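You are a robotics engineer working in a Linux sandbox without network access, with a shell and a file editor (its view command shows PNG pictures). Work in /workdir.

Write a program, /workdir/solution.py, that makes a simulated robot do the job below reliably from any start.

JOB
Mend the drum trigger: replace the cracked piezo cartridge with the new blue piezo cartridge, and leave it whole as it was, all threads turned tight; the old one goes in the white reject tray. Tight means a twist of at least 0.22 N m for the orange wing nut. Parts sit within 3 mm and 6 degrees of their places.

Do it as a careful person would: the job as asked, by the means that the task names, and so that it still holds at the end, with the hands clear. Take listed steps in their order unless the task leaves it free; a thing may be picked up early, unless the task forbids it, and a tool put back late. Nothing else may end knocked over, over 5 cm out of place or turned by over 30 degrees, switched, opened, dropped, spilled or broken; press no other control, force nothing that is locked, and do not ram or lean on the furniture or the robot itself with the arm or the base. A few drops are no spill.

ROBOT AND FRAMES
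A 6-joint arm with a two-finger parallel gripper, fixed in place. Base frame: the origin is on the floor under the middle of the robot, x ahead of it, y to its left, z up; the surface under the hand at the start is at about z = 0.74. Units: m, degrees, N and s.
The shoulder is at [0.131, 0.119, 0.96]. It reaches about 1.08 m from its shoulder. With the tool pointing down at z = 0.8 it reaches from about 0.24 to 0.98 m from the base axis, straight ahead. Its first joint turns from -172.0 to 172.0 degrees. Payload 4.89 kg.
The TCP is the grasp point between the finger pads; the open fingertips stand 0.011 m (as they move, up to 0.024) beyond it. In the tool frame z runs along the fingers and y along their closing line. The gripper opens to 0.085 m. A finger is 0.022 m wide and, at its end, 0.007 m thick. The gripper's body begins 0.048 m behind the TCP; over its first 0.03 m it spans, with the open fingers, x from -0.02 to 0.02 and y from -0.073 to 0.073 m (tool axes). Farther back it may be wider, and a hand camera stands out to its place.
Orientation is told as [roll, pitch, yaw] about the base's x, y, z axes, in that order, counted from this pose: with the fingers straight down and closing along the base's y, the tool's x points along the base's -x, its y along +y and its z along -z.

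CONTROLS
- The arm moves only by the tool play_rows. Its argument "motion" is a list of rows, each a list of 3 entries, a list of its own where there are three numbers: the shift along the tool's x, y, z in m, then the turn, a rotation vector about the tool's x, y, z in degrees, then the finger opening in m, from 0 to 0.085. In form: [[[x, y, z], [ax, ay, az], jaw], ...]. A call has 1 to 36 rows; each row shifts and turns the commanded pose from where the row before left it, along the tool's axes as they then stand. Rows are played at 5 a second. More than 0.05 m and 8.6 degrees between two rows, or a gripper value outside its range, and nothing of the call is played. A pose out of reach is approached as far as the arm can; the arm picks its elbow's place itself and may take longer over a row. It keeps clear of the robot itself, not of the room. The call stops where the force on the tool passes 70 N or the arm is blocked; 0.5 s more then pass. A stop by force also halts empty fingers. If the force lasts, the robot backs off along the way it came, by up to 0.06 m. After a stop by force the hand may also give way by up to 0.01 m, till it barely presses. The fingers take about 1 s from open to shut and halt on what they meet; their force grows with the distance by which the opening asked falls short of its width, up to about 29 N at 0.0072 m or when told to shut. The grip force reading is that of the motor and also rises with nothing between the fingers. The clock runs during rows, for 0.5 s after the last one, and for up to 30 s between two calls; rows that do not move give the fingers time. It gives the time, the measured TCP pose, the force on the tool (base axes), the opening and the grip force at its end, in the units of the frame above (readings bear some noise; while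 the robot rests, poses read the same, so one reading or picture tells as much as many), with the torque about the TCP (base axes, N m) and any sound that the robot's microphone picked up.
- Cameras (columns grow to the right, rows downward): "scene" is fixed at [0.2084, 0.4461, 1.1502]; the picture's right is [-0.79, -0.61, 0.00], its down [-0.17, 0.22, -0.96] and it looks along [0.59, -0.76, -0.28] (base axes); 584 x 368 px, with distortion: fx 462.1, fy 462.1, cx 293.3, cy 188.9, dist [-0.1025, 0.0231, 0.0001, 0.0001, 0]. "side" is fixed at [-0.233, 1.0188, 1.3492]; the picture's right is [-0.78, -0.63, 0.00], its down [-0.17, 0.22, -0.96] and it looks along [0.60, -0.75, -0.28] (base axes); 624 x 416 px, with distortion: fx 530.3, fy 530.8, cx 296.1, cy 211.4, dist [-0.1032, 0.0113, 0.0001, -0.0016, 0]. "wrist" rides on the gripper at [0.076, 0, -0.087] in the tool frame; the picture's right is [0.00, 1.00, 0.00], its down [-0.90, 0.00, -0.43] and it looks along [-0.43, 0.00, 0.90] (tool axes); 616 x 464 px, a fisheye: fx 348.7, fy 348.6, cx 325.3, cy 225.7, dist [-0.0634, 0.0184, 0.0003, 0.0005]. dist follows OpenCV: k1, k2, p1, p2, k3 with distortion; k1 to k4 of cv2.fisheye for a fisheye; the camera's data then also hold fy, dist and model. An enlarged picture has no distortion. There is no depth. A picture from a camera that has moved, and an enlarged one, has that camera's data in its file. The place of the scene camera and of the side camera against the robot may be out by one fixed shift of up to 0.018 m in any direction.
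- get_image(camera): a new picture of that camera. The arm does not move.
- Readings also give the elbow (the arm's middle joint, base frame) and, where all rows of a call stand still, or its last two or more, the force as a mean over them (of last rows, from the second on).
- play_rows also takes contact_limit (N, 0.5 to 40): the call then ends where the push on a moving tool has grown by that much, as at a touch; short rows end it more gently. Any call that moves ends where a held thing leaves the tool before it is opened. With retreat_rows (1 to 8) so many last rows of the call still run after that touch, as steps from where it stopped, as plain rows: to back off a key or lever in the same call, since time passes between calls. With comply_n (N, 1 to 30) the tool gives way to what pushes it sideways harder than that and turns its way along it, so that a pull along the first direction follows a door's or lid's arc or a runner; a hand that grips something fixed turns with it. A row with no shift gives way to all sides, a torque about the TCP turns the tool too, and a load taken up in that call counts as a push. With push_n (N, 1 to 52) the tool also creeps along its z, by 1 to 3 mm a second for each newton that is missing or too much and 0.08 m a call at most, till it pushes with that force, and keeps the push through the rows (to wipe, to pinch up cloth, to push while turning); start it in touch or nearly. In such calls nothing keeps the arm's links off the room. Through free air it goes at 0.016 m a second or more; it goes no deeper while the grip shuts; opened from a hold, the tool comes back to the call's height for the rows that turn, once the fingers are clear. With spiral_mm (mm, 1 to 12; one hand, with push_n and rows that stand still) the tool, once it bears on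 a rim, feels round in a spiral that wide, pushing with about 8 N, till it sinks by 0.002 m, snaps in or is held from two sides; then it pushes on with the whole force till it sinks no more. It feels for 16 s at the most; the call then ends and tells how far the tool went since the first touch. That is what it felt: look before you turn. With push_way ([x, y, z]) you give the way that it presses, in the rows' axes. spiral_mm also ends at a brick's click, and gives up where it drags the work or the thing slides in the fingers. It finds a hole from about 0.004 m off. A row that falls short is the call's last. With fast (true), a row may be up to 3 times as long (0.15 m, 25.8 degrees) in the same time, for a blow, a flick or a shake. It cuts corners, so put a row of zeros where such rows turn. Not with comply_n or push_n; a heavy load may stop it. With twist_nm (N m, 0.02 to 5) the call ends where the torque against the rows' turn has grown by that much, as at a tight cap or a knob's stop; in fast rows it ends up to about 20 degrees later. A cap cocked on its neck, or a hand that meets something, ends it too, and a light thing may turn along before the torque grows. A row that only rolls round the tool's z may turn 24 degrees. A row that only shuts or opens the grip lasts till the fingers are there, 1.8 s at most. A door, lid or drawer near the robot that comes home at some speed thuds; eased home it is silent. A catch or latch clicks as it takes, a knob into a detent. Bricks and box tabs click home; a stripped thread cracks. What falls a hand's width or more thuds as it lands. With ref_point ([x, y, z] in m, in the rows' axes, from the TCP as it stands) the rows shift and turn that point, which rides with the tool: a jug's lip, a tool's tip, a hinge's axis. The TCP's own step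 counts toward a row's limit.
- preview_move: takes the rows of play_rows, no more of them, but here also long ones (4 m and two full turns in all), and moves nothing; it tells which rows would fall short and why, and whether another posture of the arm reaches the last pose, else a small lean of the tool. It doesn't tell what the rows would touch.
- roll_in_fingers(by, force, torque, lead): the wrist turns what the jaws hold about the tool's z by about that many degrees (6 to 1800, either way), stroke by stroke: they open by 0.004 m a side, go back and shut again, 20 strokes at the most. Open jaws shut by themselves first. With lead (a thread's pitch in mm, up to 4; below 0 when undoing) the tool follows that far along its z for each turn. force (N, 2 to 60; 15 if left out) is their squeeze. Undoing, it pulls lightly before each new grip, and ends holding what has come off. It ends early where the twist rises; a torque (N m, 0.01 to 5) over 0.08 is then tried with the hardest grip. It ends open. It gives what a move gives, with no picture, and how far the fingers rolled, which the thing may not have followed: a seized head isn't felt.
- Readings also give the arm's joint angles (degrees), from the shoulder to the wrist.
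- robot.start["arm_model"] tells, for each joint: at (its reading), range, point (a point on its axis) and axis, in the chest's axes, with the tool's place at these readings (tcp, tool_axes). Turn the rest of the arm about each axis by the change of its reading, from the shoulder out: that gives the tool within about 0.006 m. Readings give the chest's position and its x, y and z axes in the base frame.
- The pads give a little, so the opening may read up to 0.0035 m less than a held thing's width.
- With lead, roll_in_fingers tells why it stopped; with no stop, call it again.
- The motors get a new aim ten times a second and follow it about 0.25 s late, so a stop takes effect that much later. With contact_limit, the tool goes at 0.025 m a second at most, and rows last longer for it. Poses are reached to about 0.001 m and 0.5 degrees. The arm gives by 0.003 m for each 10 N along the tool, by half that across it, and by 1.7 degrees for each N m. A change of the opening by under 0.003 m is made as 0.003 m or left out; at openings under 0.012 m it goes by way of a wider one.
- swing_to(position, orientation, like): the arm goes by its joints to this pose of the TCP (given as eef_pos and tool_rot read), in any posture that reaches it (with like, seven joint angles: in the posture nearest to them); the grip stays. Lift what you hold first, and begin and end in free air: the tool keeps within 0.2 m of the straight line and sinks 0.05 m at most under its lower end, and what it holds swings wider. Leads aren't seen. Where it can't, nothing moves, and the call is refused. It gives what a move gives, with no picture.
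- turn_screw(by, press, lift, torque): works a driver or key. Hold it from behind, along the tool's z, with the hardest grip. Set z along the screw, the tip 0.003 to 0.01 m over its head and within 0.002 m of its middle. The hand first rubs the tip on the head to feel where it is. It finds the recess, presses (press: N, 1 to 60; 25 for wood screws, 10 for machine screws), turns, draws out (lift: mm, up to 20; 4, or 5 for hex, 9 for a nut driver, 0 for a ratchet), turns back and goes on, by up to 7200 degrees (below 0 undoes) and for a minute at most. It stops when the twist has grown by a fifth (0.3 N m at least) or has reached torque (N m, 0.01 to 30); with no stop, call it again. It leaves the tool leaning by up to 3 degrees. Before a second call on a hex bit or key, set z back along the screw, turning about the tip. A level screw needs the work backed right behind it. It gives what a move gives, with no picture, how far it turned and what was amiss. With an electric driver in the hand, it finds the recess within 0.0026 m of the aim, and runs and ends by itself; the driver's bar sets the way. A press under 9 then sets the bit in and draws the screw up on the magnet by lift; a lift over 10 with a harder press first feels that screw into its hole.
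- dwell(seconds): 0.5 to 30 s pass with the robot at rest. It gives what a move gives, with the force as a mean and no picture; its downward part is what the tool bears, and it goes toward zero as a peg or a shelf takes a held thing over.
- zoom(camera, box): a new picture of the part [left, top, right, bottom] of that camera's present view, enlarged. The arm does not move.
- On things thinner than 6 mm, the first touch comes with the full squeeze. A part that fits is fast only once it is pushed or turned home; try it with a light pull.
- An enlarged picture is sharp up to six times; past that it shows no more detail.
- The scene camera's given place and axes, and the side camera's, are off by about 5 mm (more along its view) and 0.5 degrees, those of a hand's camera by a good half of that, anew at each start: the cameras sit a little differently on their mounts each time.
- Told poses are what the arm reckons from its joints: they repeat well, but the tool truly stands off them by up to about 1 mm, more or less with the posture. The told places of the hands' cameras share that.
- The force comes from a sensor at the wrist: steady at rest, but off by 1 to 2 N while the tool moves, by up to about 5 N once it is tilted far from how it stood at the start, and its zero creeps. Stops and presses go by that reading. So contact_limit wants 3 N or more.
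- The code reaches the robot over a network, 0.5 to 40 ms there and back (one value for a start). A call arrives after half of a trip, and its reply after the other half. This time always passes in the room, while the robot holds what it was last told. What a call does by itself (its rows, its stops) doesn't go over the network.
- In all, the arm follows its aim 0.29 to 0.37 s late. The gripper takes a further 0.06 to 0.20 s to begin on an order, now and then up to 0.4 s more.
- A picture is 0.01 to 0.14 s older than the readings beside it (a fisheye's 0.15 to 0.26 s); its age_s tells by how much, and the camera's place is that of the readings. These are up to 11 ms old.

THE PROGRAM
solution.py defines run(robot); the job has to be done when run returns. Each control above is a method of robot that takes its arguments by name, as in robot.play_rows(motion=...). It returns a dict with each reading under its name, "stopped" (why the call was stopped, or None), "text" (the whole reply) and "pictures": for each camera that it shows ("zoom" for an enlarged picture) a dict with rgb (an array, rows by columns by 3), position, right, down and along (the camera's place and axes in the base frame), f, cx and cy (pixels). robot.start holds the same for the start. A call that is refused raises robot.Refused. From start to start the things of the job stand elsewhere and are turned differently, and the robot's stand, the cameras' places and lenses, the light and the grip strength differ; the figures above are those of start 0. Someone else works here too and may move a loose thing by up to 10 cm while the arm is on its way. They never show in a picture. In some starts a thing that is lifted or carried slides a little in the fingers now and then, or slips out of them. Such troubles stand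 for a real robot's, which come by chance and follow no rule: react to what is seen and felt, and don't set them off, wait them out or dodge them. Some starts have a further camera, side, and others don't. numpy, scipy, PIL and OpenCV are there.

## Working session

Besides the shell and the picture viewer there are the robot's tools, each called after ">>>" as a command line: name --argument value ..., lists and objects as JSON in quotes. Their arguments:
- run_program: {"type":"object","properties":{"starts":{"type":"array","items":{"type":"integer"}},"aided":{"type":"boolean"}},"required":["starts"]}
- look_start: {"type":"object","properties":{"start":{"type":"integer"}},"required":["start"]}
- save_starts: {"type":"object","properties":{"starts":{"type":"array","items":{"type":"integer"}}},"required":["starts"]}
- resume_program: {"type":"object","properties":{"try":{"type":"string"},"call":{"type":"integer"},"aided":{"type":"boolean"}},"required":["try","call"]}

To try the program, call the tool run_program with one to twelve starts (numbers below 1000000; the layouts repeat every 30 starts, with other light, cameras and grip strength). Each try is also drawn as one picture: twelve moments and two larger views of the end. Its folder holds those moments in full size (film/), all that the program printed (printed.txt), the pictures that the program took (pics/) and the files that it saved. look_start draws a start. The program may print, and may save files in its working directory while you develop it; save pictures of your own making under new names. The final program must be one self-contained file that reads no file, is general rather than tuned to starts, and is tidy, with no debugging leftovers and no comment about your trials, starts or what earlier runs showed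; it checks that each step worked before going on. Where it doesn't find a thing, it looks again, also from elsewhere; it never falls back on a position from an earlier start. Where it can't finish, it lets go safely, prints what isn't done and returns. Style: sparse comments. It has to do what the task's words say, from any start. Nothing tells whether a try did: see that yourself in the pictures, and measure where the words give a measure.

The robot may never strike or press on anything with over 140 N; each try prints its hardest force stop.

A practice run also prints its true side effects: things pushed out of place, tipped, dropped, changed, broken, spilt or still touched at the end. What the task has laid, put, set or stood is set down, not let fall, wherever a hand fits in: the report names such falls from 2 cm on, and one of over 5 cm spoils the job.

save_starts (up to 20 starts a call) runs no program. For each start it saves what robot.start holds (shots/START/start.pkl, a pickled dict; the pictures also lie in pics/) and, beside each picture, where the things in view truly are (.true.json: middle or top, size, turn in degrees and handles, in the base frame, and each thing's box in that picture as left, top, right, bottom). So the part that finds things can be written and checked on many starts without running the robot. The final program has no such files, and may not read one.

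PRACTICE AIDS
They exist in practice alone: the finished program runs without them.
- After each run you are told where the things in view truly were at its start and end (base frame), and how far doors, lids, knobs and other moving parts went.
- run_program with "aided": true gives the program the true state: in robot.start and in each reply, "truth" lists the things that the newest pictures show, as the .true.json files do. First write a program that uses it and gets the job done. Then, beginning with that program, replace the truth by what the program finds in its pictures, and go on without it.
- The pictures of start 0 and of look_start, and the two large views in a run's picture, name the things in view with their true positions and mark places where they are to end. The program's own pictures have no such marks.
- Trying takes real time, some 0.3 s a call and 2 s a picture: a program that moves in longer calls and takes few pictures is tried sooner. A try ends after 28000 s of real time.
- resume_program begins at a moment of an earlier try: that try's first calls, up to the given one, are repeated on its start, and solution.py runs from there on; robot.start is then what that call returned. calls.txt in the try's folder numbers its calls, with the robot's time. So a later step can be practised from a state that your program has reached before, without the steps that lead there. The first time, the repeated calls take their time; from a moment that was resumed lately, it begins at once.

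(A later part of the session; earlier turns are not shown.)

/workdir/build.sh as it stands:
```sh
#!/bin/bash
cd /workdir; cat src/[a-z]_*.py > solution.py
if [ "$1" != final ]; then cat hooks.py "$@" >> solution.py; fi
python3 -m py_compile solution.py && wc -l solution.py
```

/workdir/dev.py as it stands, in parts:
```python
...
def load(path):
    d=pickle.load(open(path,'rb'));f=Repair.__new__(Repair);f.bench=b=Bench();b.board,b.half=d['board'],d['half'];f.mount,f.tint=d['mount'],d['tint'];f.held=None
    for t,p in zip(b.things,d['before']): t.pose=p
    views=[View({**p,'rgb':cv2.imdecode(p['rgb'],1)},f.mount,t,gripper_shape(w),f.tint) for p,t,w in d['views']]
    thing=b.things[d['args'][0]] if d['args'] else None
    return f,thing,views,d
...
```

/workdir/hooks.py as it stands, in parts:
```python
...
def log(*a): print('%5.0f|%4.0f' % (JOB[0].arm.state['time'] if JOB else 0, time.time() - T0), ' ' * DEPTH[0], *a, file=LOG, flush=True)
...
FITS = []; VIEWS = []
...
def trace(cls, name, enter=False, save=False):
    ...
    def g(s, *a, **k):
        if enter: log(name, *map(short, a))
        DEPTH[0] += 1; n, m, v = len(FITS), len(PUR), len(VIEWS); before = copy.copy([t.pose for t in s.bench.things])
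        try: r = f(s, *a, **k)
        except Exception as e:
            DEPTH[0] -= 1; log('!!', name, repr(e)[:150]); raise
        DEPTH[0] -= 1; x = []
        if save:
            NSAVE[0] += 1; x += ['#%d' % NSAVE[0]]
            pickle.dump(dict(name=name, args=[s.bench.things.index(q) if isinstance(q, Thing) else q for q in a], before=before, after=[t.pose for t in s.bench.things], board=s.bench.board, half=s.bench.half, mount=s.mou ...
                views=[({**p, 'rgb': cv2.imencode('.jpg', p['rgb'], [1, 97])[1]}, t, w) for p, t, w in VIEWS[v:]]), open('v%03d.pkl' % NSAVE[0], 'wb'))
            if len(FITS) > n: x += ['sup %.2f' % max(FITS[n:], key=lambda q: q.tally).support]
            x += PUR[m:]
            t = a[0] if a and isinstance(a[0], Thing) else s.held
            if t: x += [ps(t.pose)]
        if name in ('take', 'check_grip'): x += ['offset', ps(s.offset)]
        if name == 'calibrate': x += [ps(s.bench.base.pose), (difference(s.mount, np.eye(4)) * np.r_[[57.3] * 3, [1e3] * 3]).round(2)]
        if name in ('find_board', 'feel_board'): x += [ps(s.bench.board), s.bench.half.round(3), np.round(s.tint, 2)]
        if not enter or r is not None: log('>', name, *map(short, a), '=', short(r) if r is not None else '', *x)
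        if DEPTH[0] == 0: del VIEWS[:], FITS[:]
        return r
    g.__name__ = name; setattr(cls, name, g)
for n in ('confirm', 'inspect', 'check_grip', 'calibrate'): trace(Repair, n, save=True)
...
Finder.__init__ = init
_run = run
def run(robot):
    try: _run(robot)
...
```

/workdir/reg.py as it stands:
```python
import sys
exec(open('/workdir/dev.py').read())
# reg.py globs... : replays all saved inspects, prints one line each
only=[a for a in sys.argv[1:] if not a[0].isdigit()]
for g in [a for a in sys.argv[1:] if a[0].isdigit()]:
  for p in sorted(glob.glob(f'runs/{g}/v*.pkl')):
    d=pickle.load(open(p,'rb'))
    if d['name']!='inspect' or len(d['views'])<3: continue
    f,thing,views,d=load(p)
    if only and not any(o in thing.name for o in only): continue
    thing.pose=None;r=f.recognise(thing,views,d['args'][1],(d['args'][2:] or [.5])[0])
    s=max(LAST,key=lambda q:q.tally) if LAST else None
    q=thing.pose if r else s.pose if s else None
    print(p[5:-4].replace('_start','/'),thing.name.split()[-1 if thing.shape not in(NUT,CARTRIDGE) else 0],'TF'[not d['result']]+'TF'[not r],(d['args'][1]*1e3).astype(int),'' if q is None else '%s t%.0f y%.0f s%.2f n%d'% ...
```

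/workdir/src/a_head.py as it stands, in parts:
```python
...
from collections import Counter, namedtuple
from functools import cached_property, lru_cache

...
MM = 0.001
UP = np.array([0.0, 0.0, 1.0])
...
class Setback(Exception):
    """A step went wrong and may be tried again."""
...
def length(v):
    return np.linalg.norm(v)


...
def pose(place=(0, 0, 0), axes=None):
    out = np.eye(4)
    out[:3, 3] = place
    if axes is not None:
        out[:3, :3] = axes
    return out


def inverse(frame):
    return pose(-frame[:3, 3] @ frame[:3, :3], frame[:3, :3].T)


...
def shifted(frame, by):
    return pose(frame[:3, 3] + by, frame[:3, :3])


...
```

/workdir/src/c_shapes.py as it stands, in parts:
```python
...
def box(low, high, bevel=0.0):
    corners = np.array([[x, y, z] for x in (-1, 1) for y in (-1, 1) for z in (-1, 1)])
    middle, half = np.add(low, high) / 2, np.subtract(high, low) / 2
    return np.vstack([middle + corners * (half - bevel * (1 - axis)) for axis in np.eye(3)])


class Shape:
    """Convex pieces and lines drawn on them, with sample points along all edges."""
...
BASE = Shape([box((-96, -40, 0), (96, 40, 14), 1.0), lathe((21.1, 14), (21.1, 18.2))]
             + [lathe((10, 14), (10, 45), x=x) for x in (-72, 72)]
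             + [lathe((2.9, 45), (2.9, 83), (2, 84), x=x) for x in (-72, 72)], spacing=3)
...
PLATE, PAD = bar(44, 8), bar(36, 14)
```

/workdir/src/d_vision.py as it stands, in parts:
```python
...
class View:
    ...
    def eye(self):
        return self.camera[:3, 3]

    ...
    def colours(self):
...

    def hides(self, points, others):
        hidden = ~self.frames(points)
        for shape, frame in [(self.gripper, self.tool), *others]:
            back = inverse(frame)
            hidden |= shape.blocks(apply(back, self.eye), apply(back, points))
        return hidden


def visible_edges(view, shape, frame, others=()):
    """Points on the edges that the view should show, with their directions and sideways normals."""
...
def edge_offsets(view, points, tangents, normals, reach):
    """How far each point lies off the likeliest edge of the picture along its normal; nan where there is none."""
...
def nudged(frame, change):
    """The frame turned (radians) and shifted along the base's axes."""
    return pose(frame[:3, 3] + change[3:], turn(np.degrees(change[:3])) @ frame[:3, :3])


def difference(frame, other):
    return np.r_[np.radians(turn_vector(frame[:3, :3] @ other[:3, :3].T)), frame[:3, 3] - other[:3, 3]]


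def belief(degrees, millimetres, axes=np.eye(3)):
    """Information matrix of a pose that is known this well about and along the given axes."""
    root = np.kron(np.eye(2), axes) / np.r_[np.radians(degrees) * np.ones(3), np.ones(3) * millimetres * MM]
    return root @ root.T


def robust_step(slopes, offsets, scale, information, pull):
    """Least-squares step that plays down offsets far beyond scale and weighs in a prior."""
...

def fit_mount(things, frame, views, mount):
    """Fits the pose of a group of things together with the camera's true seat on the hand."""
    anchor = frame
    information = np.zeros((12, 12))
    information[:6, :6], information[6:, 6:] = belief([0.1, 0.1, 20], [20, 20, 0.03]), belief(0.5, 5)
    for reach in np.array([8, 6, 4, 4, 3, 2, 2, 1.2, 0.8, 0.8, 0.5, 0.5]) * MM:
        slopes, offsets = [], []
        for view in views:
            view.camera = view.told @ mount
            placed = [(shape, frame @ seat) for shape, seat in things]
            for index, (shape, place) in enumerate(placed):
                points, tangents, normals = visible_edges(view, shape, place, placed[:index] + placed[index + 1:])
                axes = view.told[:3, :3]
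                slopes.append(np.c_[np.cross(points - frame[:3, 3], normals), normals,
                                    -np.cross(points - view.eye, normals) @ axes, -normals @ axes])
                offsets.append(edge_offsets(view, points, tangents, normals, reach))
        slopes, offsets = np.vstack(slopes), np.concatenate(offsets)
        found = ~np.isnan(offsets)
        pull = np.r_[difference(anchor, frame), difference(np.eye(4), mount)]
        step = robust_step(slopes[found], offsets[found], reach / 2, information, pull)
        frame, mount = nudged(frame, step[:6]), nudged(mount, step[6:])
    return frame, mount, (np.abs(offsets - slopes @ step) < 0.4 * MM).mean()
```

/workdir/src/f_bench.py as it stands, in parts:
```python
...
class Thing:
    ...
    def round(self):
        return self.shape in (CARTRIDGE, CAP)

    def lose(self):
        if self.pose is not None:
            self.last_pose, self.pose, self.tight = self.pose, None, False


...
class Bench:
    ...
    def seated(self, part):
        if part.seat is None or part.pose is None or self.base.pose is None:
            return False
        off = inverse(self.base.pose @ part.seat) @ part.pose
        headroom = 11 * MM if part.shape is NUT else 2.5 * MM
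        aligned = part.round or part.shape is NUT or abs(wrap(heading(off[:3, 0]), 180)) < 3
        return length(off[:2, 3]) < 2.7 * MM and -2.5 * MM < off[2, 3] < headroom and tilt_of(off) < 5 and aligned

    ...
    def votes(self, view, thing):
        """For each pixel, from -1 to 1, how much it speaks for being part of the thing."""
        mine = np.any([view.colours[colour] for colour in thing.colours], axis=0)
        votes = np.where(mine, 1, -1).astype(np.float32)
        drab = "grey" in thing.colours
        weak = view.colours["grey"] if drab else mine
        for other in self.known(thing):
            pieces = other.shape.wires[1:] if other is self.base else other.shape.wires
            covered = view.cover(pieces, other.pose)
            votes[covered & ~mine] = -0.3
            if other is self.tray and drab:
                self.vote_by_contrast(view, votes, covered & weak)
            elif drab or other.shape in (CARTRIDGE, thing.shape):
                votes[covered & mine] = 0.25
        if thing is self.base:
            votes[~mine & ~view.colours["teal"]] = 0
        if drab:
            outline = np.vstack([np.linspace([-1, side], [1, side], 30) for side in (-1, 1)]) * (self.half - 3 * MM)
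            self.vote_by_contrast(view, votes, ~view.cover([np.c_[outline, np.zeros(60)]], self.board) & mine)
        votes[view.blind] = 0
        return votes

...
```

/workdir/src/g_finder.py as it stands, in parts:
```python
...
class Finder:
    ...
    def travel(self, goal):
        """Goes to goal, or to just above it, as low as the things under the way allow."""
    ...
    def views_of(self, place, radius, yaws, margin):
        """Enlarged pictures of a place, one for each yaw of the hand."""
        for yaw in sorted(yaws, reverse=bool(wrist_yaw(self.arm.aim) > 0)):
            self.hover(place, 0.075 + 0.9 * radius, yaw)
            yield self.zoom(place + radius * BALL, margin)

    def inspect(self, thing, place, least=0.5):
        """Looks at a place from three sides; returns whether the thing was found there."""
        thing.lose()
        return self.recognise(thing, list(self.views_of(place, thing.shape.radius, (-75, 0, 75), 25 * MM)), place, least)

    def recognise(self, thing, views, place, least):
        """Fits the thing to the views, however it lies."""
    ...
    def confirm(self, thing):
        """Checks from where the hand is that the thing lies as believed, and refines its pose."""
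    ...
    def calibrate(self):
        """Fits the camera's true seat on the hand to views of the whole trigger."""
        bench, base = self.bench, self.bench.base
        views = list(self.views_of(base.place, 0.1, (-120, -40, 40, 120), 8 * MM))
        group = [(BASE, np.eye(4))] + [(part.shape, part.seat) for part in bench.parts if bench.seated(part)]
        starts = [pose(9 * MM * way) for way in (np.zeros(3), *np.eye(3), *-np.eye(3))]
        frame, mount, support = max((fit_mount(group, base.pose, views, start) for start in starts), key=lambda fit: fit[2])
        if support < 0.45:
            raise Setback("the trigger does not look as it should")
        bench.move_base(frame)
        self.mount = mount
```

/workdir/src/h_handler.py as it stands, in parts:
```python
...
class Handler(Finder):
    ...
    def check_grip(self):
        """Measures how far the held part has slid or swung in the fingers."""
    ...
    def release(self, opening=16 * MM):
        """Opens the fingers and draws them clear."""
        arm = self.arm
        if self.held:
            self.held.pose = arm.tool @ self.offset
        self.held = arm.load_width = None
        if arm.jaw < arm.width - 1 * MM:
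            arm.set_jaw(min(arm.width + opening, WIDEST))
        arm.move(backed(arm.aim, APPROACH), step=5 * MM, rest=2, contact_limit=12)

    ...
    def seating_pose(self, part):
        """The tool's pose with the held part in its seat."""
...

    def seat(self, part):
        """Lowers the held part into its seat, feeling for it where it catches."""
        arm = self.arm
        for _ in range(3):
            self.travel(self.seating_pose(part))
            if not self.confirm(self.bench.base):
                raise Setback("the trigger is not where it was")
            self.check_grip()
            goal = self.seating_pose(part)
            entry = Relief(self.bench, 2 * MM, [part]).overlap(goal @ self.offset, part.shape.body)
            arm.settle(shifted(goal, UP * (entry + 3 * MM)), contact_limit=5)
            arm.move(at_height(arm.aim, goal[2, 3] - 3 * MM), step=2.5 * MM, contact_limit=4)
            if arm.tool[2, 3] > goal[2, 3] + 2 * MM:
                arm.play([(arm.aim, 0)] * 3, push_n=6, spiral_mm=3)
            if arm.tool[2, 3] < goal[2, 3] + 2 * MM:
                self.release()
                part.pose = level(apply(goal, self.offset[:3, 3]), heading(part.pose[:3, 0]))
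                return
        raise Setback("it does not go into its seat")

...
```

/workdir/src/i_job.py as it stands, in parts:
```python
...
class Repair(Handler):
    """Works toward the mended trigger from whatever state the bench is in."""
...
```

```bash
cd /workdir && python3 - <<'E'
s=open('src/d_vision.py').read()
a=s.index('def fit_mount')
s=s[:a]+'''def fit_mount(things, frame, views, mount, reaches, screens=()):
    """Fits the pose of a group of things together with the camera's true seat on the hand.

    Screens are further things of the group that only hide edges."""
    anchor, information = frame, np.zeros((12, 12))
    information[:6, :6], information[6:, 6:] = belief([0.1, 0.1, 20], [20, 20, 0.03]), belief(0.5, 5)
    for reach in np.array(reaches) * MM:
        slopes, offsets = [], []
        placed = [(shape, frame @ seat) for shape, seat in (*things, *screens)]
        for view in views:
            view.camera, axes = view.told @ mount, view.told[:3, :3]
            for index, (shape, place) in enumerate(placed[:len(things)]):
                points, tangents, normals = visible_edges(view, shape, place, placed[:index] + placed[index + 1:])
                slopes.append(np.c_[np.cross(points - frame[:3, 3], normals), normals,
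                                    -np.cross(points - view.eye, normals) @ axes, -normals @ axes])
                offsets.append(edge_offsets(view, points, tangents, normals, reach))
        slopes, offsets = np.vstack(slopes), np.concatenate(offsets)
        found = ~np.isnan(offsets)
        pull = np.r_[difference(anchor, frame), difference(np.eye(4), mount)]
        step = robust_step(slopes[found], offsets[found], reach / 2, information, pull)
        frame, mount = nudged(frame, step[:6]), nudged(mount, step[6:])
    return frame, mount, (np.abs(offsets - slopes @ step) < 0.4 * MM).mean()


'''
s=s.replace('''    def hides(self''','''    def stencil(self, colour):
        """The same view with nothing in it but the patches of one colour."""
        twin = copy(self)
        twin.rgb = cv2.GaussianBlur(np.dstack([255 * self.colours[colour].astype(np.float32)] * 3), (0, 0), 0.9)
        return twin

    def hides(self''')
open('src/d_vision.py','w').write(s)
def sub(f,a,b):
    s=open(f).read(); assert s.count(a)>=1,(f,a); open(f,'w').write(s.replace(a,b))
sub('src/a_head.py','from functools','from copy import copy\nfrom functools')
sub('src/c_shapes.py','TRAY = ','SLAB = Shape([box((-96, -40, 0), (96, 40, 14))], spacing=3, sharp=180)\nTRAY = ')
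s=open('src/g_finder.py').read()
a=s.index('        group = [(BASE');b=s.index('        if support < 0.45')
s=s[:a]+'''        stack = [(part.shape, part.seat) for part in bench.parts if bench.seated(part)]
        frame, mount, _ = fit_mount([(SLAB, np.eye(4))], base.pose, [view.stencil("red") for view in views], np.eye(4),
                                    (16, 12, 8, 5, 3, 2, 1), stack)
        frame, mount, support = fit_mount([(BASE, np.eye(4)), *stack], frame, views, mount, (2, 2, 1.2, 0.8, 0.8, 0.5, 0.5))
'''+s[b:]
open('src/g_finder.py','w').write(s)
E
cat > /tmp/c.py <<'E'
exec(open('/workdir/dev.py').read())
rng=np.random.default_rng(0)
for s,n in ((0,2),(1,2),(2,2),(3,2),(4,2)):
    f,thing,views,d=load(f'runs/014_start{s}/v00{n}.pkl');b=f.bench
    stack=[(p.shape,p.seat) for p in b.parts if p is not b.new]
    true=[v.told@d['mount'] for v in views];out=[]
    for k in range(6):
        e=nudged(np.eye(4),rng.normal(size=6)*[.006,.006,.006,.005,.005,.007])
        for v,c in zip(views,true): v.told=c@inverse(e)
        fr0=shifted(d['after'][0],np.r_[rng.normal(size=2)*.004,0])
        f1,m1,s1=fit_mount([(SLAB,np.eye(4))],fr0,[v.stencil('red') for v in views],np.eye(4),(16,12,8,5,3,2,1),stack)
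        fr,m,su=fit_mount([(BASE,np.eye(4)),*stack],f1,views,m1,(2,2,1.2,.8,.8,.5,.5))
        print(s,(e[:3,3]*1e3).round(),'%.2f %.2f'%(s1,su),(difference(m1,e)[3:]*1e3).round(1),'err',(difference(m,e)*np.r_[[57.3]*3,[1e3]*3]).round(1),((fr-d['after'][0])[:2,3]*1e3).round(1))
E
time python3 /tmp/c.py
```

```text
0 [ 1. -3.  3.] 0.95 0.70 [-0.1 -0.  -0.1] err [-0.   0.1 -0.3 -0.3  0.  -0.1] [ 0. -0.]
0 [  0. -12.  -2.] 0.93 0.70 [-0.3  1.4  0.1] err [ 0.   0.  -0.1 -0.   0.1 -0.1] [ 0. -0.]
0 [ 5. -1. 10.] 0.94 0.70 [-0.5  0.1 -0.1] err [-0.   0.1 -0.3 -0.3  0.  -0.1] [ 0. -0.]
0 [-5. -2.  2.] 0.95 0.70 [ 0.7 -0.5 -0.1] err [-0.  -0.1  0.2  0.4  0.  -0.1] [ 0. -0.]
0 [ 2. -3. -1.] 0.95 0.70 [ 0.4  0.3 -0. ] err [-0.   0.  -0.1 -0.   0.  -0.1] [ 0. -0.]
0 [ 4.  1. -2.] 0.94 0.70 [0.6 0.6 0. ] err [-0.   0.1 -0.3 -0.3  0.  -0.1] [ 0. -0.]
1 [-6. -0.  5.] 0.76 0.74 [ 1.3 -1.9 -0.5] err [ 0.  -0.1  0.1  0.3  0.1 -0.2] [-0.  0.]
1 [-3. -2. -8.] 0.79 0.74 [ 0.5 -0.4 -0.3] err [ 0.  -0.2  0.4  0.8  0.1 -0.2] [-0.  0.]
1 [  7.   3. -15.] 0.80 0.74 [-1.7 -1.  -0.3] err [ 0.   0.2 -0.6 -0.8  0.1 -0.2] [0. 0.]
1 [-7. -3.  7.] 0.78 0.74 [-0.2 -1.1 -0.4] err [ 0.   0.2 -0.5 -0.6  0.1 -0.2] [0. 0.]
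1 [-5. -6.  4.] 0.81 0.74 [-0.3  0.1 -0.3] err [ 0.  -0.1  0.   0.2  0.1 -0.2] [-0.  0.]
1 [ 8. -2. -5.] 0.80 0.74 [ 0.   0.4 -0.3] err [ 0.  -0.1  0.2  0.4  0.1 -0.2] [-0.  0.]
2 [-7.  3.  7.] 0.94 0.74 [ 1.3 -0.9 -0.2] err [-0.  -0.2  0.3  0.6 -0.  -0.1] [0. 0.]
2 [  3. -11.   3.] 0.71 0.27 [ -0.9   5.4 -16.9] err [  0.5   0.3   0.2  -2.    7.3 -13.2] [-0.1 -1.8]
2 [-4.  7.  5.] 0.94 0.74 [ 1.3 -1.1 -0.2] err [-0.   0.  -0.2 -0.1  0.  -0.1] [ 0. -0.]
2 [-7. -1. -5.] 0.92 0.73 [ 2.7 -0.4 -0.2] err [ 0.  -0.1  0.1  0.4  0.  -0. ] [ 0. -0.]
2 [1. 2. 9.] 0.94 0.74 [-0.3 -0.4 -0.2] err [ 0.  -0.1  0.1  0.3  0.  -0.1] [0. 0.]
2 [6. 2. 3.] 0.94 0.74 [ 1.2 -1.6 -0.3] err [-0.  -0.4  0.7  1.1 -0.  -0.1] [0. 0.]
3 [-1. -4.  8.] 0.96 0.78 [-0.5  0.5 -0. ] err [-0.  -0.2  0.5  0.7 -0.   0. ] [-0. -0.]
3 [-7.  2. -1.] 0.96 0.77 [-0.2  0.8  0.1] err [ 0.  -0.   0.   0.1  0.   0. ] [-0.  0.]
3 [-1.  9. -0.] 0.96 0.78 [-0.6 -0.8 -0.1] err [-0.  -0.1  0.1  0.2 -0.   0. ] [-0. -0.]
3 [0. 5. 3.] 0.93 0.78 [ 0.5 -1.5 -0.2] err [-0.   0.1 -0.2 -0.2 -0.1  0. ] [-0.  0.]
3 [-1. -1. -7.] 0.94 0.78 [0.5 1.5 0.2] err [ 0.  -0.3  0.7  1.1  0.   0. ] [-0.  0.]
3 [ 7.  2. -3.] 0.96 0.78 [-0.8  0.5  0. ] err [ 0.  -0.1  0.1  0.2  0.   0. ] [-0.  0.]
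4 [ 8. -6. -4.] 0.93 0.71 [-1.9  0.3  0.4] err [-0.  -0.   0.   0.  -0.  -0.1] [-0. -0.]
4 [ 4.  4. -3.] 0.93 0.71 [-1.7  0.4  0.3] err [-0.  -0.2  0.4  0.5 -0.1 -0.1] [-0. -0.]
4 [12. -4.  4.] 0.93 0.71 [-1.4  0.9  0.4] err [ 0.  -0.   0.   0.2  0.  -0.2] [-0. -0.]
4 [ 15.  -0. -14.] 0.94 0.71 [-2.9  0.6  0.4] err [-0.  -0.   0.  -0.  -0.  -0.1] [-0. -0.]
4 [-1. -2. -7.] 0.91 0.71 [0.4 0.5 0.4] err [ 0.  -0.  -0.1  0.1  0.  -0.2] [-0. -0.]
4 [-6. -9. -7.] 0.91 0.71 [ 1.4 -0.   0.3] err [-0.  -0.4  0.6  1.1 -0.  -0.1] [-0.  0.]
real	0m17.866s
user	0m18.051s
sys	0m0.164s
```

```bash
cd /workdir && python3 - <<'E'
def sub(f,a,b):
    s=open(f).read(); assert s.count(a)>=1,(f,a); open(f,'w').write(s.replace(a,b))
sub('src/g_finder.py','''        frame, mount, _ = fit_mount([(SLAB, np.eye(4))], base.pose, [view.stencil("red") for view in views], np.eye(4),
                                    (16, 12, 8, 5, 3, 2, 1), stack)
''','''        stencils = [view.stencil("red") for view in views]
        fits = [fit_mount([(SLAB, np.eye(4))], base.pose, stencils, pose(8 * MM * way), (14, 10, 7, 5, 3, 2, 1), stack)
                for way in (np.zeros(3), *np.eye(3), *-np.eye(3))]
        frame, mount, _ = max(fits, key=lambda fit: fit[2])
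''')
E
grep -B6 -A3 "met something" runs/014_start3/log.txt | cut -c1-190 | head -12; grep -B5 -A1 "!! close_on" runs/014_start4/log.txt | cut -c1-190; grep -A16 "> inspect plate.*#99" runs/014_start1/log.txt | tail -8| cut -c1-190; grep -A9 "install new" runs/014_start[24]/log.txt | cut -c15-190 | head -50
```

```text
  753| 651   > confirm base = True #73 sup 0.91 1.0 [714.2 -90.3 748.5] t0.1 y90.5
  753| 652   > confirm cap = True #74 sup 1.00 1.0 [714.5 -91.6 783.5] t0.0 y85.4
  753| 652  install plate
  753| 652   close_on plate grasp(yaw91 lean0 w44.0 o64 sq1)
  758| 655    > confirm plate = True #75 sup 0.90 0.99 [638.9 106.7 752.5] t0.0 y90.9
  762| 658      stop {'contact_limit': 5} stopped in row 13: the force on the tool at [639.  106.6 774.3] 91.0 goal [638.9 106.7 771.3] F [-0.1, 1.3, 1.4] Tz 0.01 w 0.064
  762| 658   !! close_on Setback('the fingers met something on their way down')
  762| 658  !! install Setback('the fingers met something on their way down')
  762| 658  free_hand
  765| 660  take_stock
  770| 663   search plate 
  876| 749   > confirm base = True #90 sup 0.75 1.0 [765.9 61.7 749.1] t0.1 y90.3
  876| 750   > confirm cap = True #91 sup 1.00 0.99 [766.1 60.8 784.2] t0.0 y86.3
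  876| 750  remove plate
  876| 750   close_on plate grasp(yaw89 lean2 w44.0 o56 sq1)
  880| 753    > confirm plate = False #92 sup 0.33 [715.7 214.3 756.5] t2.4 y89.3
  880| 753   !! close_on Setback('the strike plate is not where it was')
  880| 753  !! remove Setback('the strike plate is not where it was')
  928| 772   > take plate =  offset [0.1 -0.2 19.9] t179.7 y-180.0
  928| 772   set_down [544.2 181.2 772.9] t179.6 y-89.8
  934| 777      stop {'contact_limit': 4} stopped in row 6: the force on the tool  at [544.2 181.5 773.6] 90.0 goal [544.2 181.2 767.9] F [-0.4, -0.1, -1.9] Tz 0.01 w 0.0439
  938| 780    > confirm plate = True #105 sup 0.97 0.99 [544.7 181.7 753.0] t0.1 y90.0
  938| 780  take_stock
  947| 786   > confirm base = True #106 sup 0.85 1.0 [615.5 -38.5 748.9] t0.1 y90.2
  947| 787   > confirm cap = True #107 sup 1.00 0.99 [615.6 -39.3 783.9] t0.0 y86.4
  947| 787  install plate
2/log.txt:  536| 483  install new
2/log.txt-  536| 483   close_on new grasp(yaw-1 lean29 w34.0 o54 sq1)
2/log.txt-  542| 487    > confirm new = True #43 sup 0.97 0.97 [576.8 -187.1 756.0] t29.5 y-51.1
2/log.txt-  546| 490    > confirm new = True #44 sup 0.91 0.96 [576.6 -187.4 756.0] t29.5 y-51.0
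2/log.txt-  550| 494    > confirm new = False #45 sup 0.90 0.58 [577.0 -187.3 756.0] t29.5 y-51.0
2/log.txt-  550| 494   > take new =  offset [-0.5 0.4 19.6] t179.9 y-133.0
2/log.txt-  550| 494   seat new
2/log.txt-  557| 501    > confirm base = True #46 sup 0.68 1.0 [765.2 10.5 749.1] t0.0 y90.1
2/log.txt-  557| 502    > check_grip =  #47 sup 0.98 [764.5 11.0 787.8] t0.2 y-136.6 offset [-0.6 0.3 19.9] t179.9 y-133.0
2/log.txt-  560| 506      stop {'contact_limit': 4} stopped in row 5: the force on the tool  at [764.7  10.7 792.9] -89.6 goal [764.8  11.  788.5] F [-0.1, -0.1, -0.3] Tz 0.0 w

4/log.txt:  532| 472  install new
4/log.txt-  532| 472   close_on new grasp(yaw-0 lean28 w33.9 o54 sq1)
4/log.txt-  537| 476    > confirm new = True #45 sup 1.00 0.98 [577.0 -34.5 755.2] t27.8 y-43.2
4/log.txt-  542| 479    > confirm new = True #46 sup 0.98 0.95 [577.2 -34.9 755.2] t27.8 y-44.0
4/log.txt-  543| 482    > confirm new = False #47 sup 0.94 0.5 [577.4 -34.9 755.2] t27.8 y-43.7
4/log.txt-  543| 482   > take new =  offset [-0.3 0.1 19.5] t179.9 y-140.2
4/log.txt-  543| 482   seat new
4/log.txt-  549| 488    > confirm base = True #48 sup 0.57 1.0 [765.5 61.0 749.1] t0.1 y90.3
4/log.txt-  549| 490    > check_grip =  #49 sup 0.97 [766.9 61.7 787.0] t0.1 y50.2 offset [-0.4 0.2 19.2] t179.9 y-140.2
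4/log.txt-  556| 496      stop {'contact_limit': 4} stopped in row 5: the force on the tool  at [766.1  60.8 792.1] 90.0 goal [764.8  61.3 787.8] F [-0.8, 0.1, 0.3] Tz 0.04 w 0
```

```bash
cd /workdir && python3 - <<'E'
def sub(f,a,b):
    s=open(f).read(); assert s.count(a)>=1,(f,a); open(f,'w').write(s.replace(a,b))
sub('src/f_bench.py','''        votes = np.where(mine, 1, -1).astype(np.float32)
''','''        foreign = view.colours["teal"] | view.colours["red"] | view.colours["blue"]
        votes = np.select([mine, foreign], [1, -1], -0.3).astype(np.float32)
''')
sub('src/g_finder.py','''        thing.lose()
        return self.recognise(thing, list(self.views_of(place, thing.shape.radius, (-75, 0, 75), 25 * MM)), place, least)
''','''        for _ in range(2):
            thing.lose()
            views = list(self.views_of(place, thing.shape.radius, (-75, 0, 75), 25 * MM))
            if not self.recognise(thing, views, place, least):
                return False
            if length((thing.place - place)[:2]) < 30 * MM:
                break
            place = thing.place
        return True
''')
sub('src/h_handler.py','''        arm = self.arm
        for _ in range(3):
            self.travel(self.seating_pose(part))
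            if not self.confirm(self.bench.base):
                raise Setback("the trigger is not where it was")
            self.check_grip()
''','''        arm, base = self.arm, self.bench.base
        if part.shape in (PLATE, PAD):
            across = base.pose[:3, 1] * np.sign(-base.pose[0, 1])
            self.travel(shifted(self.seating_pose(part), 0.07 * across + 0.035 * UP))
            self.expect_base()
        for _ in range(3):
            self.travel(self.seating_pose(part))
            if part.shape not in (PLATE, PAD):
                self.expect_base()
            self.check_grip()
''')
sub('src/h_handler.py','''    def seat(self, part):''','''    def expect_base(self):
        if not self.confirm(self.bench.base):
            raise Setback("the trigger is not where it was")

    def seat(self, part):''')
E
./build.sh; grep -n "" runs/014_start0/calls.txt | awk 'NR%1==0' | grep -n " 58[0-9]\.\| 590\." | head -20 | cut -c1-150
```

```text
1624 solution.py
380:380:380 581.3 s play_rows
381:381:381 581.4 s zoom
382:382:382 581.5 s preview_move
383:383:383 585.2 s play_rows
384:384:384 586.4 s play_rows
385:385:385 586.5 s get_image
386:386:386 590.2 s play_rows
387:387:387 590.2 s zoom
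388:388:388 590.3 s zoom
```

```bash
cd /workdir && python3 - <<'E'
s=open('hooks.py').read()
s=s.replace('''_run = run
''','''_bear = Repair.get_bearings
def get_bearings(s):
    if s.robot.start['time'] < 1: return _bear(s)
    import glob, os
    S = os.getcwd().split('_start')[-1].split('_')[0]; best = None
    for p in sorted(glob.glob('/workdir/runs/%s_start%s/v*.pkl' % (open('/workdir/resume.txt').read().strip(), S))):
        d = pickle.load(open(p, 'rb'))
        if d['time'] <= s.robot.start['time'] + .05: best = d
    b = s.bench; b.board, b.half, s.mount, s.tint = best['board'], best['half'], best['mount'], best['tint']
    for t, p in zip(b.things, best['after']): t.pose = p
    log('resumed from', best['time'])
Repair.get_bearings = get_bearings
_run = run
''')
s=s.replace('''        except Exception as e:
            DEPTH[0] -= 1; log('!!', name, repr(e)[:150]); raise
''','''        except Exception as e:
            DEPTH[0] -= 1; log('!!', name, repr(e)[:150])
            if name != 'calibrate': raise
            r = e; DEPTH[0] += 1
''').replace('''        if DEPTH[0] == 0: del VIEWS[:], FITS[:]
''','''        if DEPTH[0] == 0: del VIEWS[:], FITS[:]
        if isinstance(r, Exception): raise r
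''').replace("result=r,","result=bool(r),")
open('hooks.py','w').write(s)
E
echo 014 > resume.txt; ./build.sh
```

```text
1639 solution.py
```

>>> resume_program --try "014_start0" --call 386

```text
start 0: the program ran to its end; ended at 5770 s after 3627 calls; force stops 11, the hardest at 100 N; side effects: dt base on the floor; dt piezo on the floor; dt cushion on the floor; dt base was pushed out of place; picture: runs/015_start0/film.png
truly, at the start (base frame, m): blue piezo cartridge middle [0.605, -0.114, 0.757], turned 25.0 degrees; yellow cushion cap middle [0.765, -0.09, 0.784], turned -90.0 degrees; strike plate middle [0.765, -0.09, 0.798], turned -90.0 degrees; black rubber pad middle [0.765, -0.09, 0.809], turned -90.0 degrees; orange wing nut middle [0.765, -0.018, 0.825], turned -90.0 degrees; orange wing nut middle [0.766, -0.162, 0.825], turned -90.0 degrees; cracked piezo cartridge middle [0.765, -0.09, 0.771], turned -90.0 degrees; scrap top [0.795, -0.315, 0.753], turned -90.0 degrees; trigger base middle [0.765, -0.09, 0.791], turned -90.0 degrees; repair board middle [0.735, -0.09, 0.744], turned -90.0 degrees; white reject tray middle [0.795, -0.315, 0.76], turned -90.0 degrees
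truly, at the end (base frame, m): blue piezo cartridge middle [0.416, 0.073, 0.022], turned -107.0 degrees; yellow cushion cap middle [0.415, 0.073, 0.035], turned 130.0 degrees; strike plate middle [0.416, 0.072, 0.049], turned 144.0 degrees; black rubber pad middle [0.415, 0.073, 0.06], turned 143.0 degrees; orange wing nut middle [0.636, 0.139, 0.758], turned -125.0 degrees; orange wing nut middle [0.358, 0.115, 0.076], turned -36.0 degrees; cracked piezo cartridge middle [0.777, -0.362, 0.761], turned -89.0 degrees; scrap top [0.776, -0.365, 0.753], turned -88.0 degrees; white reject tray middle [0.776, -0.365, 0.76], turned -88.0 degrees; repair board middle [0.738, -0.089, 0.744], turned -90.0 degrees
truly, parts that move: brown carton back bottom flap turns from 90 (shut) to 0 (open) degrees: 0 at the start, 0 to 0 on the way, 0 at the end
Setback in tighten second wing nut - it has left its stud
Setback in tighten second wing nut - it has left its stud
Setback in tighten second wing nut - it has left its stud
Setback in remove second wing nut - the hand did not arrive: stopped in row 12: the force on the tool passed its limit at 78 N (the readings are from after the stop); the commanded pose is now the measured one
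Setback in remove second wing nut - the hand did not arrive: stopped in row 4: the force on the tool changed by as much as was asked; the commanded pose now lies on the row's line, as far along as the tool got
Setback in take_stock - the strike plate is not where it was
Setback in take_stock - the cushion cap is not where it was
Setback in take_stock - the new cartridge is not where it was
Setback in remove second wing nut - the hand did not arrive: stopped in row 8: the force on the tool passed its limit at 70 N (the readings are from after the stop); the commanded pose is now the measured one
Setback in remove second wing nut - the hand did not arrive: stopped in row 5: the force on the tool changed by as much as was asked; the commanded pose now lies on the row's line, as far along as the tool got
Setback in remove rubber pad - the rubber pad is not where it was
Setback in remove first wing nut - the fingers did not close on its hub
Setback in take_stock - the trigger is not in sight
Setback in take_stock - the trigger is not in sight
Setback in take_stock - the trigger is not in sight
Setback in take_stock - the trigger is not in sight
Setback in take_stock - the trigger is not in sight
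Setback in take_stock - the trigger is not in sight
Not done: the new cartridge is not in its seat; the cushion cap is not in its seat; the first wing nut is not in its seat; the second wing nut is not in its seat
```

```bash
cd /workdir; cut -c1-175 runs/015_start0/log.txt | grep -v "take_stock\|confirm base = True" | head -120
```

```text
  590| 411  resumed from 590.2
  598| 419   > confirm cap = True #2 sup 1.00 1.0 [764.9 -90.1 783.7] t0.0 y84.8
  598| 419  install plate
  598| 419   close_on plate grasp(yaw90 lean0 w44.0 o64 sq1)
  602| 422    > confirm plate = True #3 sup 1.00 0.99 [693.4 128.8 752.8] t0.2 y90.4
  607| 425    > confirm plate = True #4 sup 0.95 0.99 [693.6 128.9 752.8] t0.2 y90.3
  609| 428    > confirm plate = True #5 sup 0.95 0.99 [694.2 128.9 752.8] t0.2 y90.2
  609| 428   > take plate =  offset [-0.2 -0.3 18.4] t179.6 y180.0
  609| 428   seat plate
  618| 436    > check_grip =  #7 sup 0.89 [765.5 -89.0 849.2] t0.2 y90.2 offset [-0.2 -0.3 18.4] t179.6 y180.0
  622| 440      stop {'contact_limit': 4} stopped in row 12: the force on the tool at [765.1 -89.5 835.6] 90.1 goal [764.6 -89.5 813.1] F [-0.4, -0.2, -1.7] Tz 0.0 w 0.044
  627| 446      stop {'push_n': 6, 'spiral_mm': 3} stopped in row 3: it sank and bears agai at [764.7 -89.9 815.6] 90.1 goal [765.1 -89.5 835.6] F [-0.6, 0.3, 2.0] Tz -0.05 w 
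  631| 450   > confirm plate = True #8 sup 0.92 1.0 [765.1 -88.9 797.7] t0.0 y90.1
  640| 457   > confirm plate = True #10 sup 0.95 1.0 [765.5 -89.1 797.7] t0.0 y90.0
  640| 457  install pad
  640| 457   close_on pad grasp(yaw90 lean0 w36.0 o56 sq1)
  648| 462    > confirm pad = True #11 sup 0.81 0.97 [676.1 -81.7 755.8] t0.1 y89.9
  652| 465    > confirm pad = True #12 sup 0.85 0.97 [676.0 -81.6 755.8] t0.1 y89.9
  659| 469    > confirm pad = True #13 sup 0.42 0.94 [675.5 -81.6 755.8] t0.1 y90.4
  659| 469   > take pad =  offset [0.1 0.2 17.4] t179.8 y179.5
  659| 469   seat pad
  665| 476    > check_grip =  #15 sup 0.16 [765.2 -89.3 851.5] t0.1 y90.4 offset [0.1 0.2 17.4] t179.8 y179.5
  668| 479      stop {'contact_limit': 4} stopped in row 4: the force on the tool  at [765.2 -89.1 855.7] 89.9 goal [765.2 -89.7 823.1] F [-0.5, 0.1, -0.9] Tz 0.01 w 0.0343
  676| 490      stop {'push_n': 6, 'spiral_mm': 3} stopped in row 3: it sank and bears agai at [765.3 -89.2 826.2] 90.1 goal [765.2 -89.1 855.7] F [-0.5, 0.5, 0.1] Tz 0.01 w 0
  680| 493   > confirm pad = True #16 sup 0.93 0.98 [765.3 -89.6 808.7] t0.0 y90.1
  689| 500   > confirm pad = True #18 sup 0.81 0.98 [765.3 -89.4 808.7] t0.0 y90.1
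  689| 500  install first
  689| 500   close_on first grasp(yaw84 lean0 w16.0 o36 sq1)
  697| 505    > confirm first = True #19 sup 0.98 0.99 [764.3 58.5 757.6] t0.4 y83.9
  701| 508    > confirm first = True #20 sup 1.00 0.98 [764.4 59.0 757.6] t0.4 y84.0
  702| 510    > confirm first = True #21 sup 1.00 0.99 [764.2 59.4 757.6] t0.4 y84.2
  702| 510   > take first =  offset [-0.7 0.2 16.3] t179.8 y179.9
  702| 510   seat first
  707| 516    > check_grip =  #23 sup 0.94 [764.7 -17.0 852.7] t0.1 y89.7 offset [-0.7 -0.1 17.0] t179.8 y-180.0
  714| 521      stop {'contact_limit': 4} stopped in row 5: the force on the tool  at [764.6 -17.6 855.7] 89.7 goal [764.9 -17.9 844.7] F [-0.3, 0.2, -0.5] Tz 0.0 w 0.016
  720| 531      stop {'push_n': 6, 'spiral_mm': 3} stopped in row 3: it sank and bears agai at [764.7 -16.7 846.5] 90.2 goal [764.6 -17.6 855.7] F [-1.4, 0.2, 0.7] Tz 0.0 w 0.
  724| 534   > confirm first = True #24 sup 0.92 0.99 [764.8 -17.1 830.7] t0.0 y90.5
  733| 541   > confirm pad = True #26 sup 0.90 0.88 [765.5 -89.5 808.7] t0.0 y90.1
  733| 541  tighten first
  733| 541   close_on first grasp(yaw90 lean0 w16.0 o36 sq1)
  741| 545    > confirm first = True #27 sup 0.98 0.99 [764.6 -17.2 830.7] t0.0 y90.5
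  746| 548    > confirm first = True #28 sup 1.00 0.98 [764.8 -16.8 830.7] t0.0 y90.4
  747| 550   turn_home first
  754| 554      twist -0.00 yaw 91 z 846.8 w 47.9
  869| 660      stop {'twist_nm': 0.22} stopped in row 4: the torque grew by the at [764.8 -16.7 840.5] 52.6 goal [764.7 -16.8 841.3] F [-0.5, 0.7, -0.1] Tz -0.16 w 0.0156
  874| 668      twist -0.03 yaw 53 z 840.5 w 15.6
  875| 670      stop {'twist_nm': 0.22} stopped in row 3: the torque grew by the at [764.9 -16.6 840.4] 46.6 goal [764.8 -16.7 840.5] F [-0.2, 0.5, -0.3] Tz -0.16 w 0.0156
  880| 679      twist -0.02 yaw 47 z 840.4 w 15.6
  881| 680      stop {'twist_nm': 0.22} stopped in row 2: the torque grew by the at [765.  -16.5 840.4] 42.3 goal [764.9 -16.6 840.4] F [-0.6, 0.6, 0.3] Tz -0.17 w 0.0156
  886| 688      twist -0.04 yaw 43 z 840.3 w 15.6
  887| 690      stop {'twist_nm': 0.22} stopped in row 3: the torque grew by the at [765.1 -16.5 840.3] 37.2 goal [765.  -16.5 840.4] F [-0.5, 0.5, 0.4] Tz -0.19 w 0.0156
  893| 699      twist -0.03 yaw 38 z 840.3 w 15.6
  894| 700      stop {'twist_nm': 0.22} stopped in row 3: the torque grew by the at [765.1 -16.5 840.2] 32.1 goal [765.1 -16.5 840.3] F [-0.5, 0.6, 0.4] Tz -0.18 w 0.0156
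  899| 709      twist -0.05 yaw 33 z 840.1 w 15.6
  900| 711      stop {'twist_nm': 0.22} stopped in row 3: the torque grew by the at [765.2 -16.7 840.3] 27.7 goal [765.1 -16.5 840.2] F [-0.9, 0.7, 0.0] Tz -0.16 w 0.0156
  905| 720      twist 0.01 yaw 28 z 840.3 w 15.6
  906| 722      stop {'twist_nm': 0.22} stopped in row 2: the torque grew by the at [765.4 -16.6 840.2] 24.4 goal [765.2 -16.7 840.3] F [0.0, 0.4, 0.2] Tz -0.16 w 0.0156
  911| 730      twist -0.00 yaw 25 z 840.2 w 15.6
  912| 732      stop {'twist_nm': 0.22} stopped in row 3: the torque grew by the at [765.2 -16.8 840.1] 17.2 goal [765.4 -16.6 840.2] F [-0.8, 0.5, 1.0] Tz -0.15 w 0.0156
  917| 740      twist -0.01 yaw 18 z 840.1 w 15.6
  918| 742      stop {'twist_nm': 0.22} stopped in row 2: the torque grew by the at [765.3 -16.8 840.1] 13.8 goal [765.2 -16.8 840.1] F [-0.9, 0.5, 0.1] Tz -0.12 w 0.0156
  923| 751      twist 0.01 yaw 14 z 840.0 w 15.6
  924| 752      stop {'twist_nm': 0.22} stopped in row 3: the torque grew by the at [764.9 -16.9 839.9] 8.6 goal [765.3 -16.8 840.1] F [-0.2, 0.2, 0.3] Tz -0.19 w 0.0156
  929| 764      twist -0.03 yaw 9 z 839.8 w 15.6
  930| 765      stop {'twist_nm': 0.22} stopped in row 2: the torque grew by the at [765.1 -17.  839.8] 6.1 goal [764.9 -16.9 839.9] F [-0.9, 1.0, 2.6] Tz -0.12 w 0.0156
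  936| 779      twist 0.03 yaw 7 z 839.8 w 15.6
  936| 781      stop {'twist_nm': 0.22} stopped in row 3: the torque grew by the at [764.9 -17.1 839.8] -2.3 goal [765.1 -17.  839.8] F [-0.7, 0.5, 1.4] Tz -0.13 w 0.0156
  942| 795      twist 0.03 yaw -2 z 839.8 w 15.6
  943| 798      stop {'twist_nm': 0.22} stopped in row 3: the torque grew by the at [765.  -17.3 839.8] -7.2 goal [764.9 -17.1 839.8] F [-0.2, 0.3, 0.1] Tz -0.1 w 0.0156
  948| 809      twist 0.03 yaw -7 z 839.8 w 15.6
  949| 813      stop {'twist_nm': 0.22} stopped in row 3: the torque grew by the at [764.3 -18.  839.9] -30.8 goal [765.  -17.3 839.8] F [-0.8, 0.1, 0.3] Tz -0.07 w 0.0156
  954| 826      twist 0.06 yaw -30 z 840.0 w 15.6
  955| 828      stop {'twist_nm': 0.22} stopped in row 3: the torque grew by the at [764.  -17.9 839.9] -34.6 goal [764.3 -18.  839.9] F [-0.4, 0.3, 1.2] Tz -0.11 w 0.016
  961| 842      twist 0.07 yaw -34 z 839.9 w 15.6
  962| 844      stop {'twist_nm': 0.22} stopped in row 3: the torque grew by the at [763.9 -18.2 839.9] -43.2 goal [764.  -17.9 839.9] F [-0.5, -0.9, 0.6] Tz -0.19 w 0.0156
  967| 857      twist -0.02 yaw -43 z 839.4 w 15.6
  968| 860      stop {'twist_nm': 0.22} stopped in row 3: the torque grew by the at [763.7 -17.8 839.4] -51.1 goal [763.9 -18.2 839.9] F [-0.2, 0.8, 0.6] Tz -0.11 w 0.0156
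  973| 874      twist 0.05 yaw -51 z 839.4 w 15.6
  974| 876      stop {'twist_nm': 0.22} stopped in row 3: the torque grew by the at [763.3 -17.2 839.6] -61.2 goal [763.7 -17.8 839.4] F [-1.1, 1.4, 0.2] Tz -0.15 w 0.016
  979| 888      twist 0.05 yaw -60 z 839.7 w 16.0
  980| 890      stop {'twist_nm': 0.22} stopped in row 2: the torque grew by the at [763.3 -17.  839.7] -64.1 goal [763.3 -17.2 839.6] F [0.0, 1.0, 0.3] Tz -0.2 w 0.016
  986| 904      twist 0.07 yaw -64 z 839.7 w 16.0
  986| 906      stop {'twist_nm': 0.22} stopped in row 2: the torque grew by the at [763.1 -16.9 839.7] -68.4 goal [763.3 -17.  839.7] F [0.2, 0.8, 0.7] Tz -0.16 w 0.016
  992| 919      twist 0.07 yaw -68 z 839.6 w 16.0
  993| 922      stop {'twist_nm': 0.22} stopped in row 3: the torque grew by the at [763.  -16.8 839.6] -87.5 goal [763.1 -16.9 839.7] F [-0.5, 0.3, 0.4] Tz -0.18 w 0.016
  998| 934      twist 0.06 yaw -87 z 839.5 w 16.0
  999| 937      stop {'twist_nm': 0.22} stopped in row 1: the torque grew by the at [762.5 -16.7 839.5] -90.2 goal [763.  -16.8 839.6] F [-1.0, -0.1, 0.4] Tz -0.17 w 0.016
 1004| 949      twist 0.04 yaw -90 z 839.5 w 16.0
 1011| 955      stop {'twist_nm': 0.22} stopped in row 2: the torque grew by the at [766.2 -18.3 841.6] 80.0 goal [764.8 -16.8 841.3] F [1.7, -3.8, 0.4] Tz 0.17 w 0.016
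 1016| 963      twist 0.27 yaw 80 z 841.6 w 16.0
 1023| 972      twist 0.66 yaw 65 z 841.7 w 17.2
 1023| 972   > turn_home first = 0.66
 1037| 982   > inspect first [765 -17 825] = True #29 sup 0.93 0.96 0.97 0.97 [766.0 -19.5 825.4] t0.0 y-86.0
 1044| 988   > confirm base = False #30 sup 0.14 [764.9 -89.5 748.7] t0.0 y90.0
 1044| 988   search base
 1057| 998    > inspect base [719 -80 757] 0.50 = True #31 sup 0.22 1.0 1.0 1.0 [743.7 -88.4 748.6] t0.0 y71.8
 1057| 998   > search base = True
 1057| 999   > confirm pad = True #32 sup 0.81 0.84 [744.7 -88.4 808.6] t0.0 y71.5
 1057| 999  install second
 1057| 999   close_on second grasp(yaw91 lean0 w16.0 o36 sq1)
 1066|1004    > confirm second = True #33 sup 0.98 0.99 [702.8 -230.7 757.6] t0.0 y91.4
 1070|1008    > confirm second = True #34 sup 0.99 0.99 [702.8 -230.6 757.6] t0.0 y91.5
 1077|1013    > confirm second = True #35 sup 0.94 0.99 [702.9 -230.2 757.6] t0.0 y91.5
 1077|1013   > take second =  offset [0.1 -0.5 16.0] t179.6 y179.3
 1077|1013   seat second
 1081|1018    > check_grip =  #37 sup 1.00 [717.6 -154.5 853.0] t0.2 y71.5 offset [0.1 -0.3 16.2] t179.6 y179.6
 1087|1023      stop {'contact_limit': 4} stopped in row 7: the force on the tool  at [ 721.  -155.7  846.7] 71.1 goal [ 724.2 -158.4  843.8] F [-1.3, -0.2, 0.9] Tz 0.0 w 0.01
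 1092|1026   > confirm second = True #38 sup 0.99 0.99 [721.0 -156.0 830.6] t0.0 y71.6
 1100|1033   > confirm pad = True #40 sup 0.67 0.82 [744.4 -88.8 808.6] t0.0 y71.7
 1100|1033  tighten second
 1100|1033   close_on second grasp(yaw71 lean0 w16.0 o36 sq1)
 1104|1035    > confirm second = True #41 sup 0.99 0.99 [721.0 -155.9 830.6] t0.0 y71.6
 1108|1038    > confirm second = True #42 sup 0.97 0.98 [720.9 -155.8 830.6] t0.0 y71.7
 1110|1040   turn_home second
 1117|1044      twist -0.01 yaw 71 z 847.0 w 47.9
 1230|1145      stop {'twist_nm': 0.22} stopped in row 4: the torque grew by the at [ 720.6 -156.2  841.4] 33.2 goal [ 720.9 -155.8  841.2] F [-0.9, 0.7, 0.3] Tz -0.17 w 0.015
 1236|1155      twist -0.03 yaw 34 z 841.4 w 15.6
 1237|1156      stop {'twist_nm': 0.22} stopped in row 3: the torque grew by the at [ 720.7 -156.1  841.3] 26.8 goal [ 720.6 -156.2  841.4] F [-0.7, 0.9, 0.4] Tz -0.19 w 0.015
 1242|1166      twist -0.04 yaw 27 z 841.3 w 15.6
 1243|1167      stop {'twist_nm': 0.22} stopped in row 3: the torque grew by the at [ 720.7 -156.1  841.3] 21.4 goal [ 720.7 -156.1  841.3] F [0.0, 0.0, 0.2] Tz -0.18 w 0.0156
```

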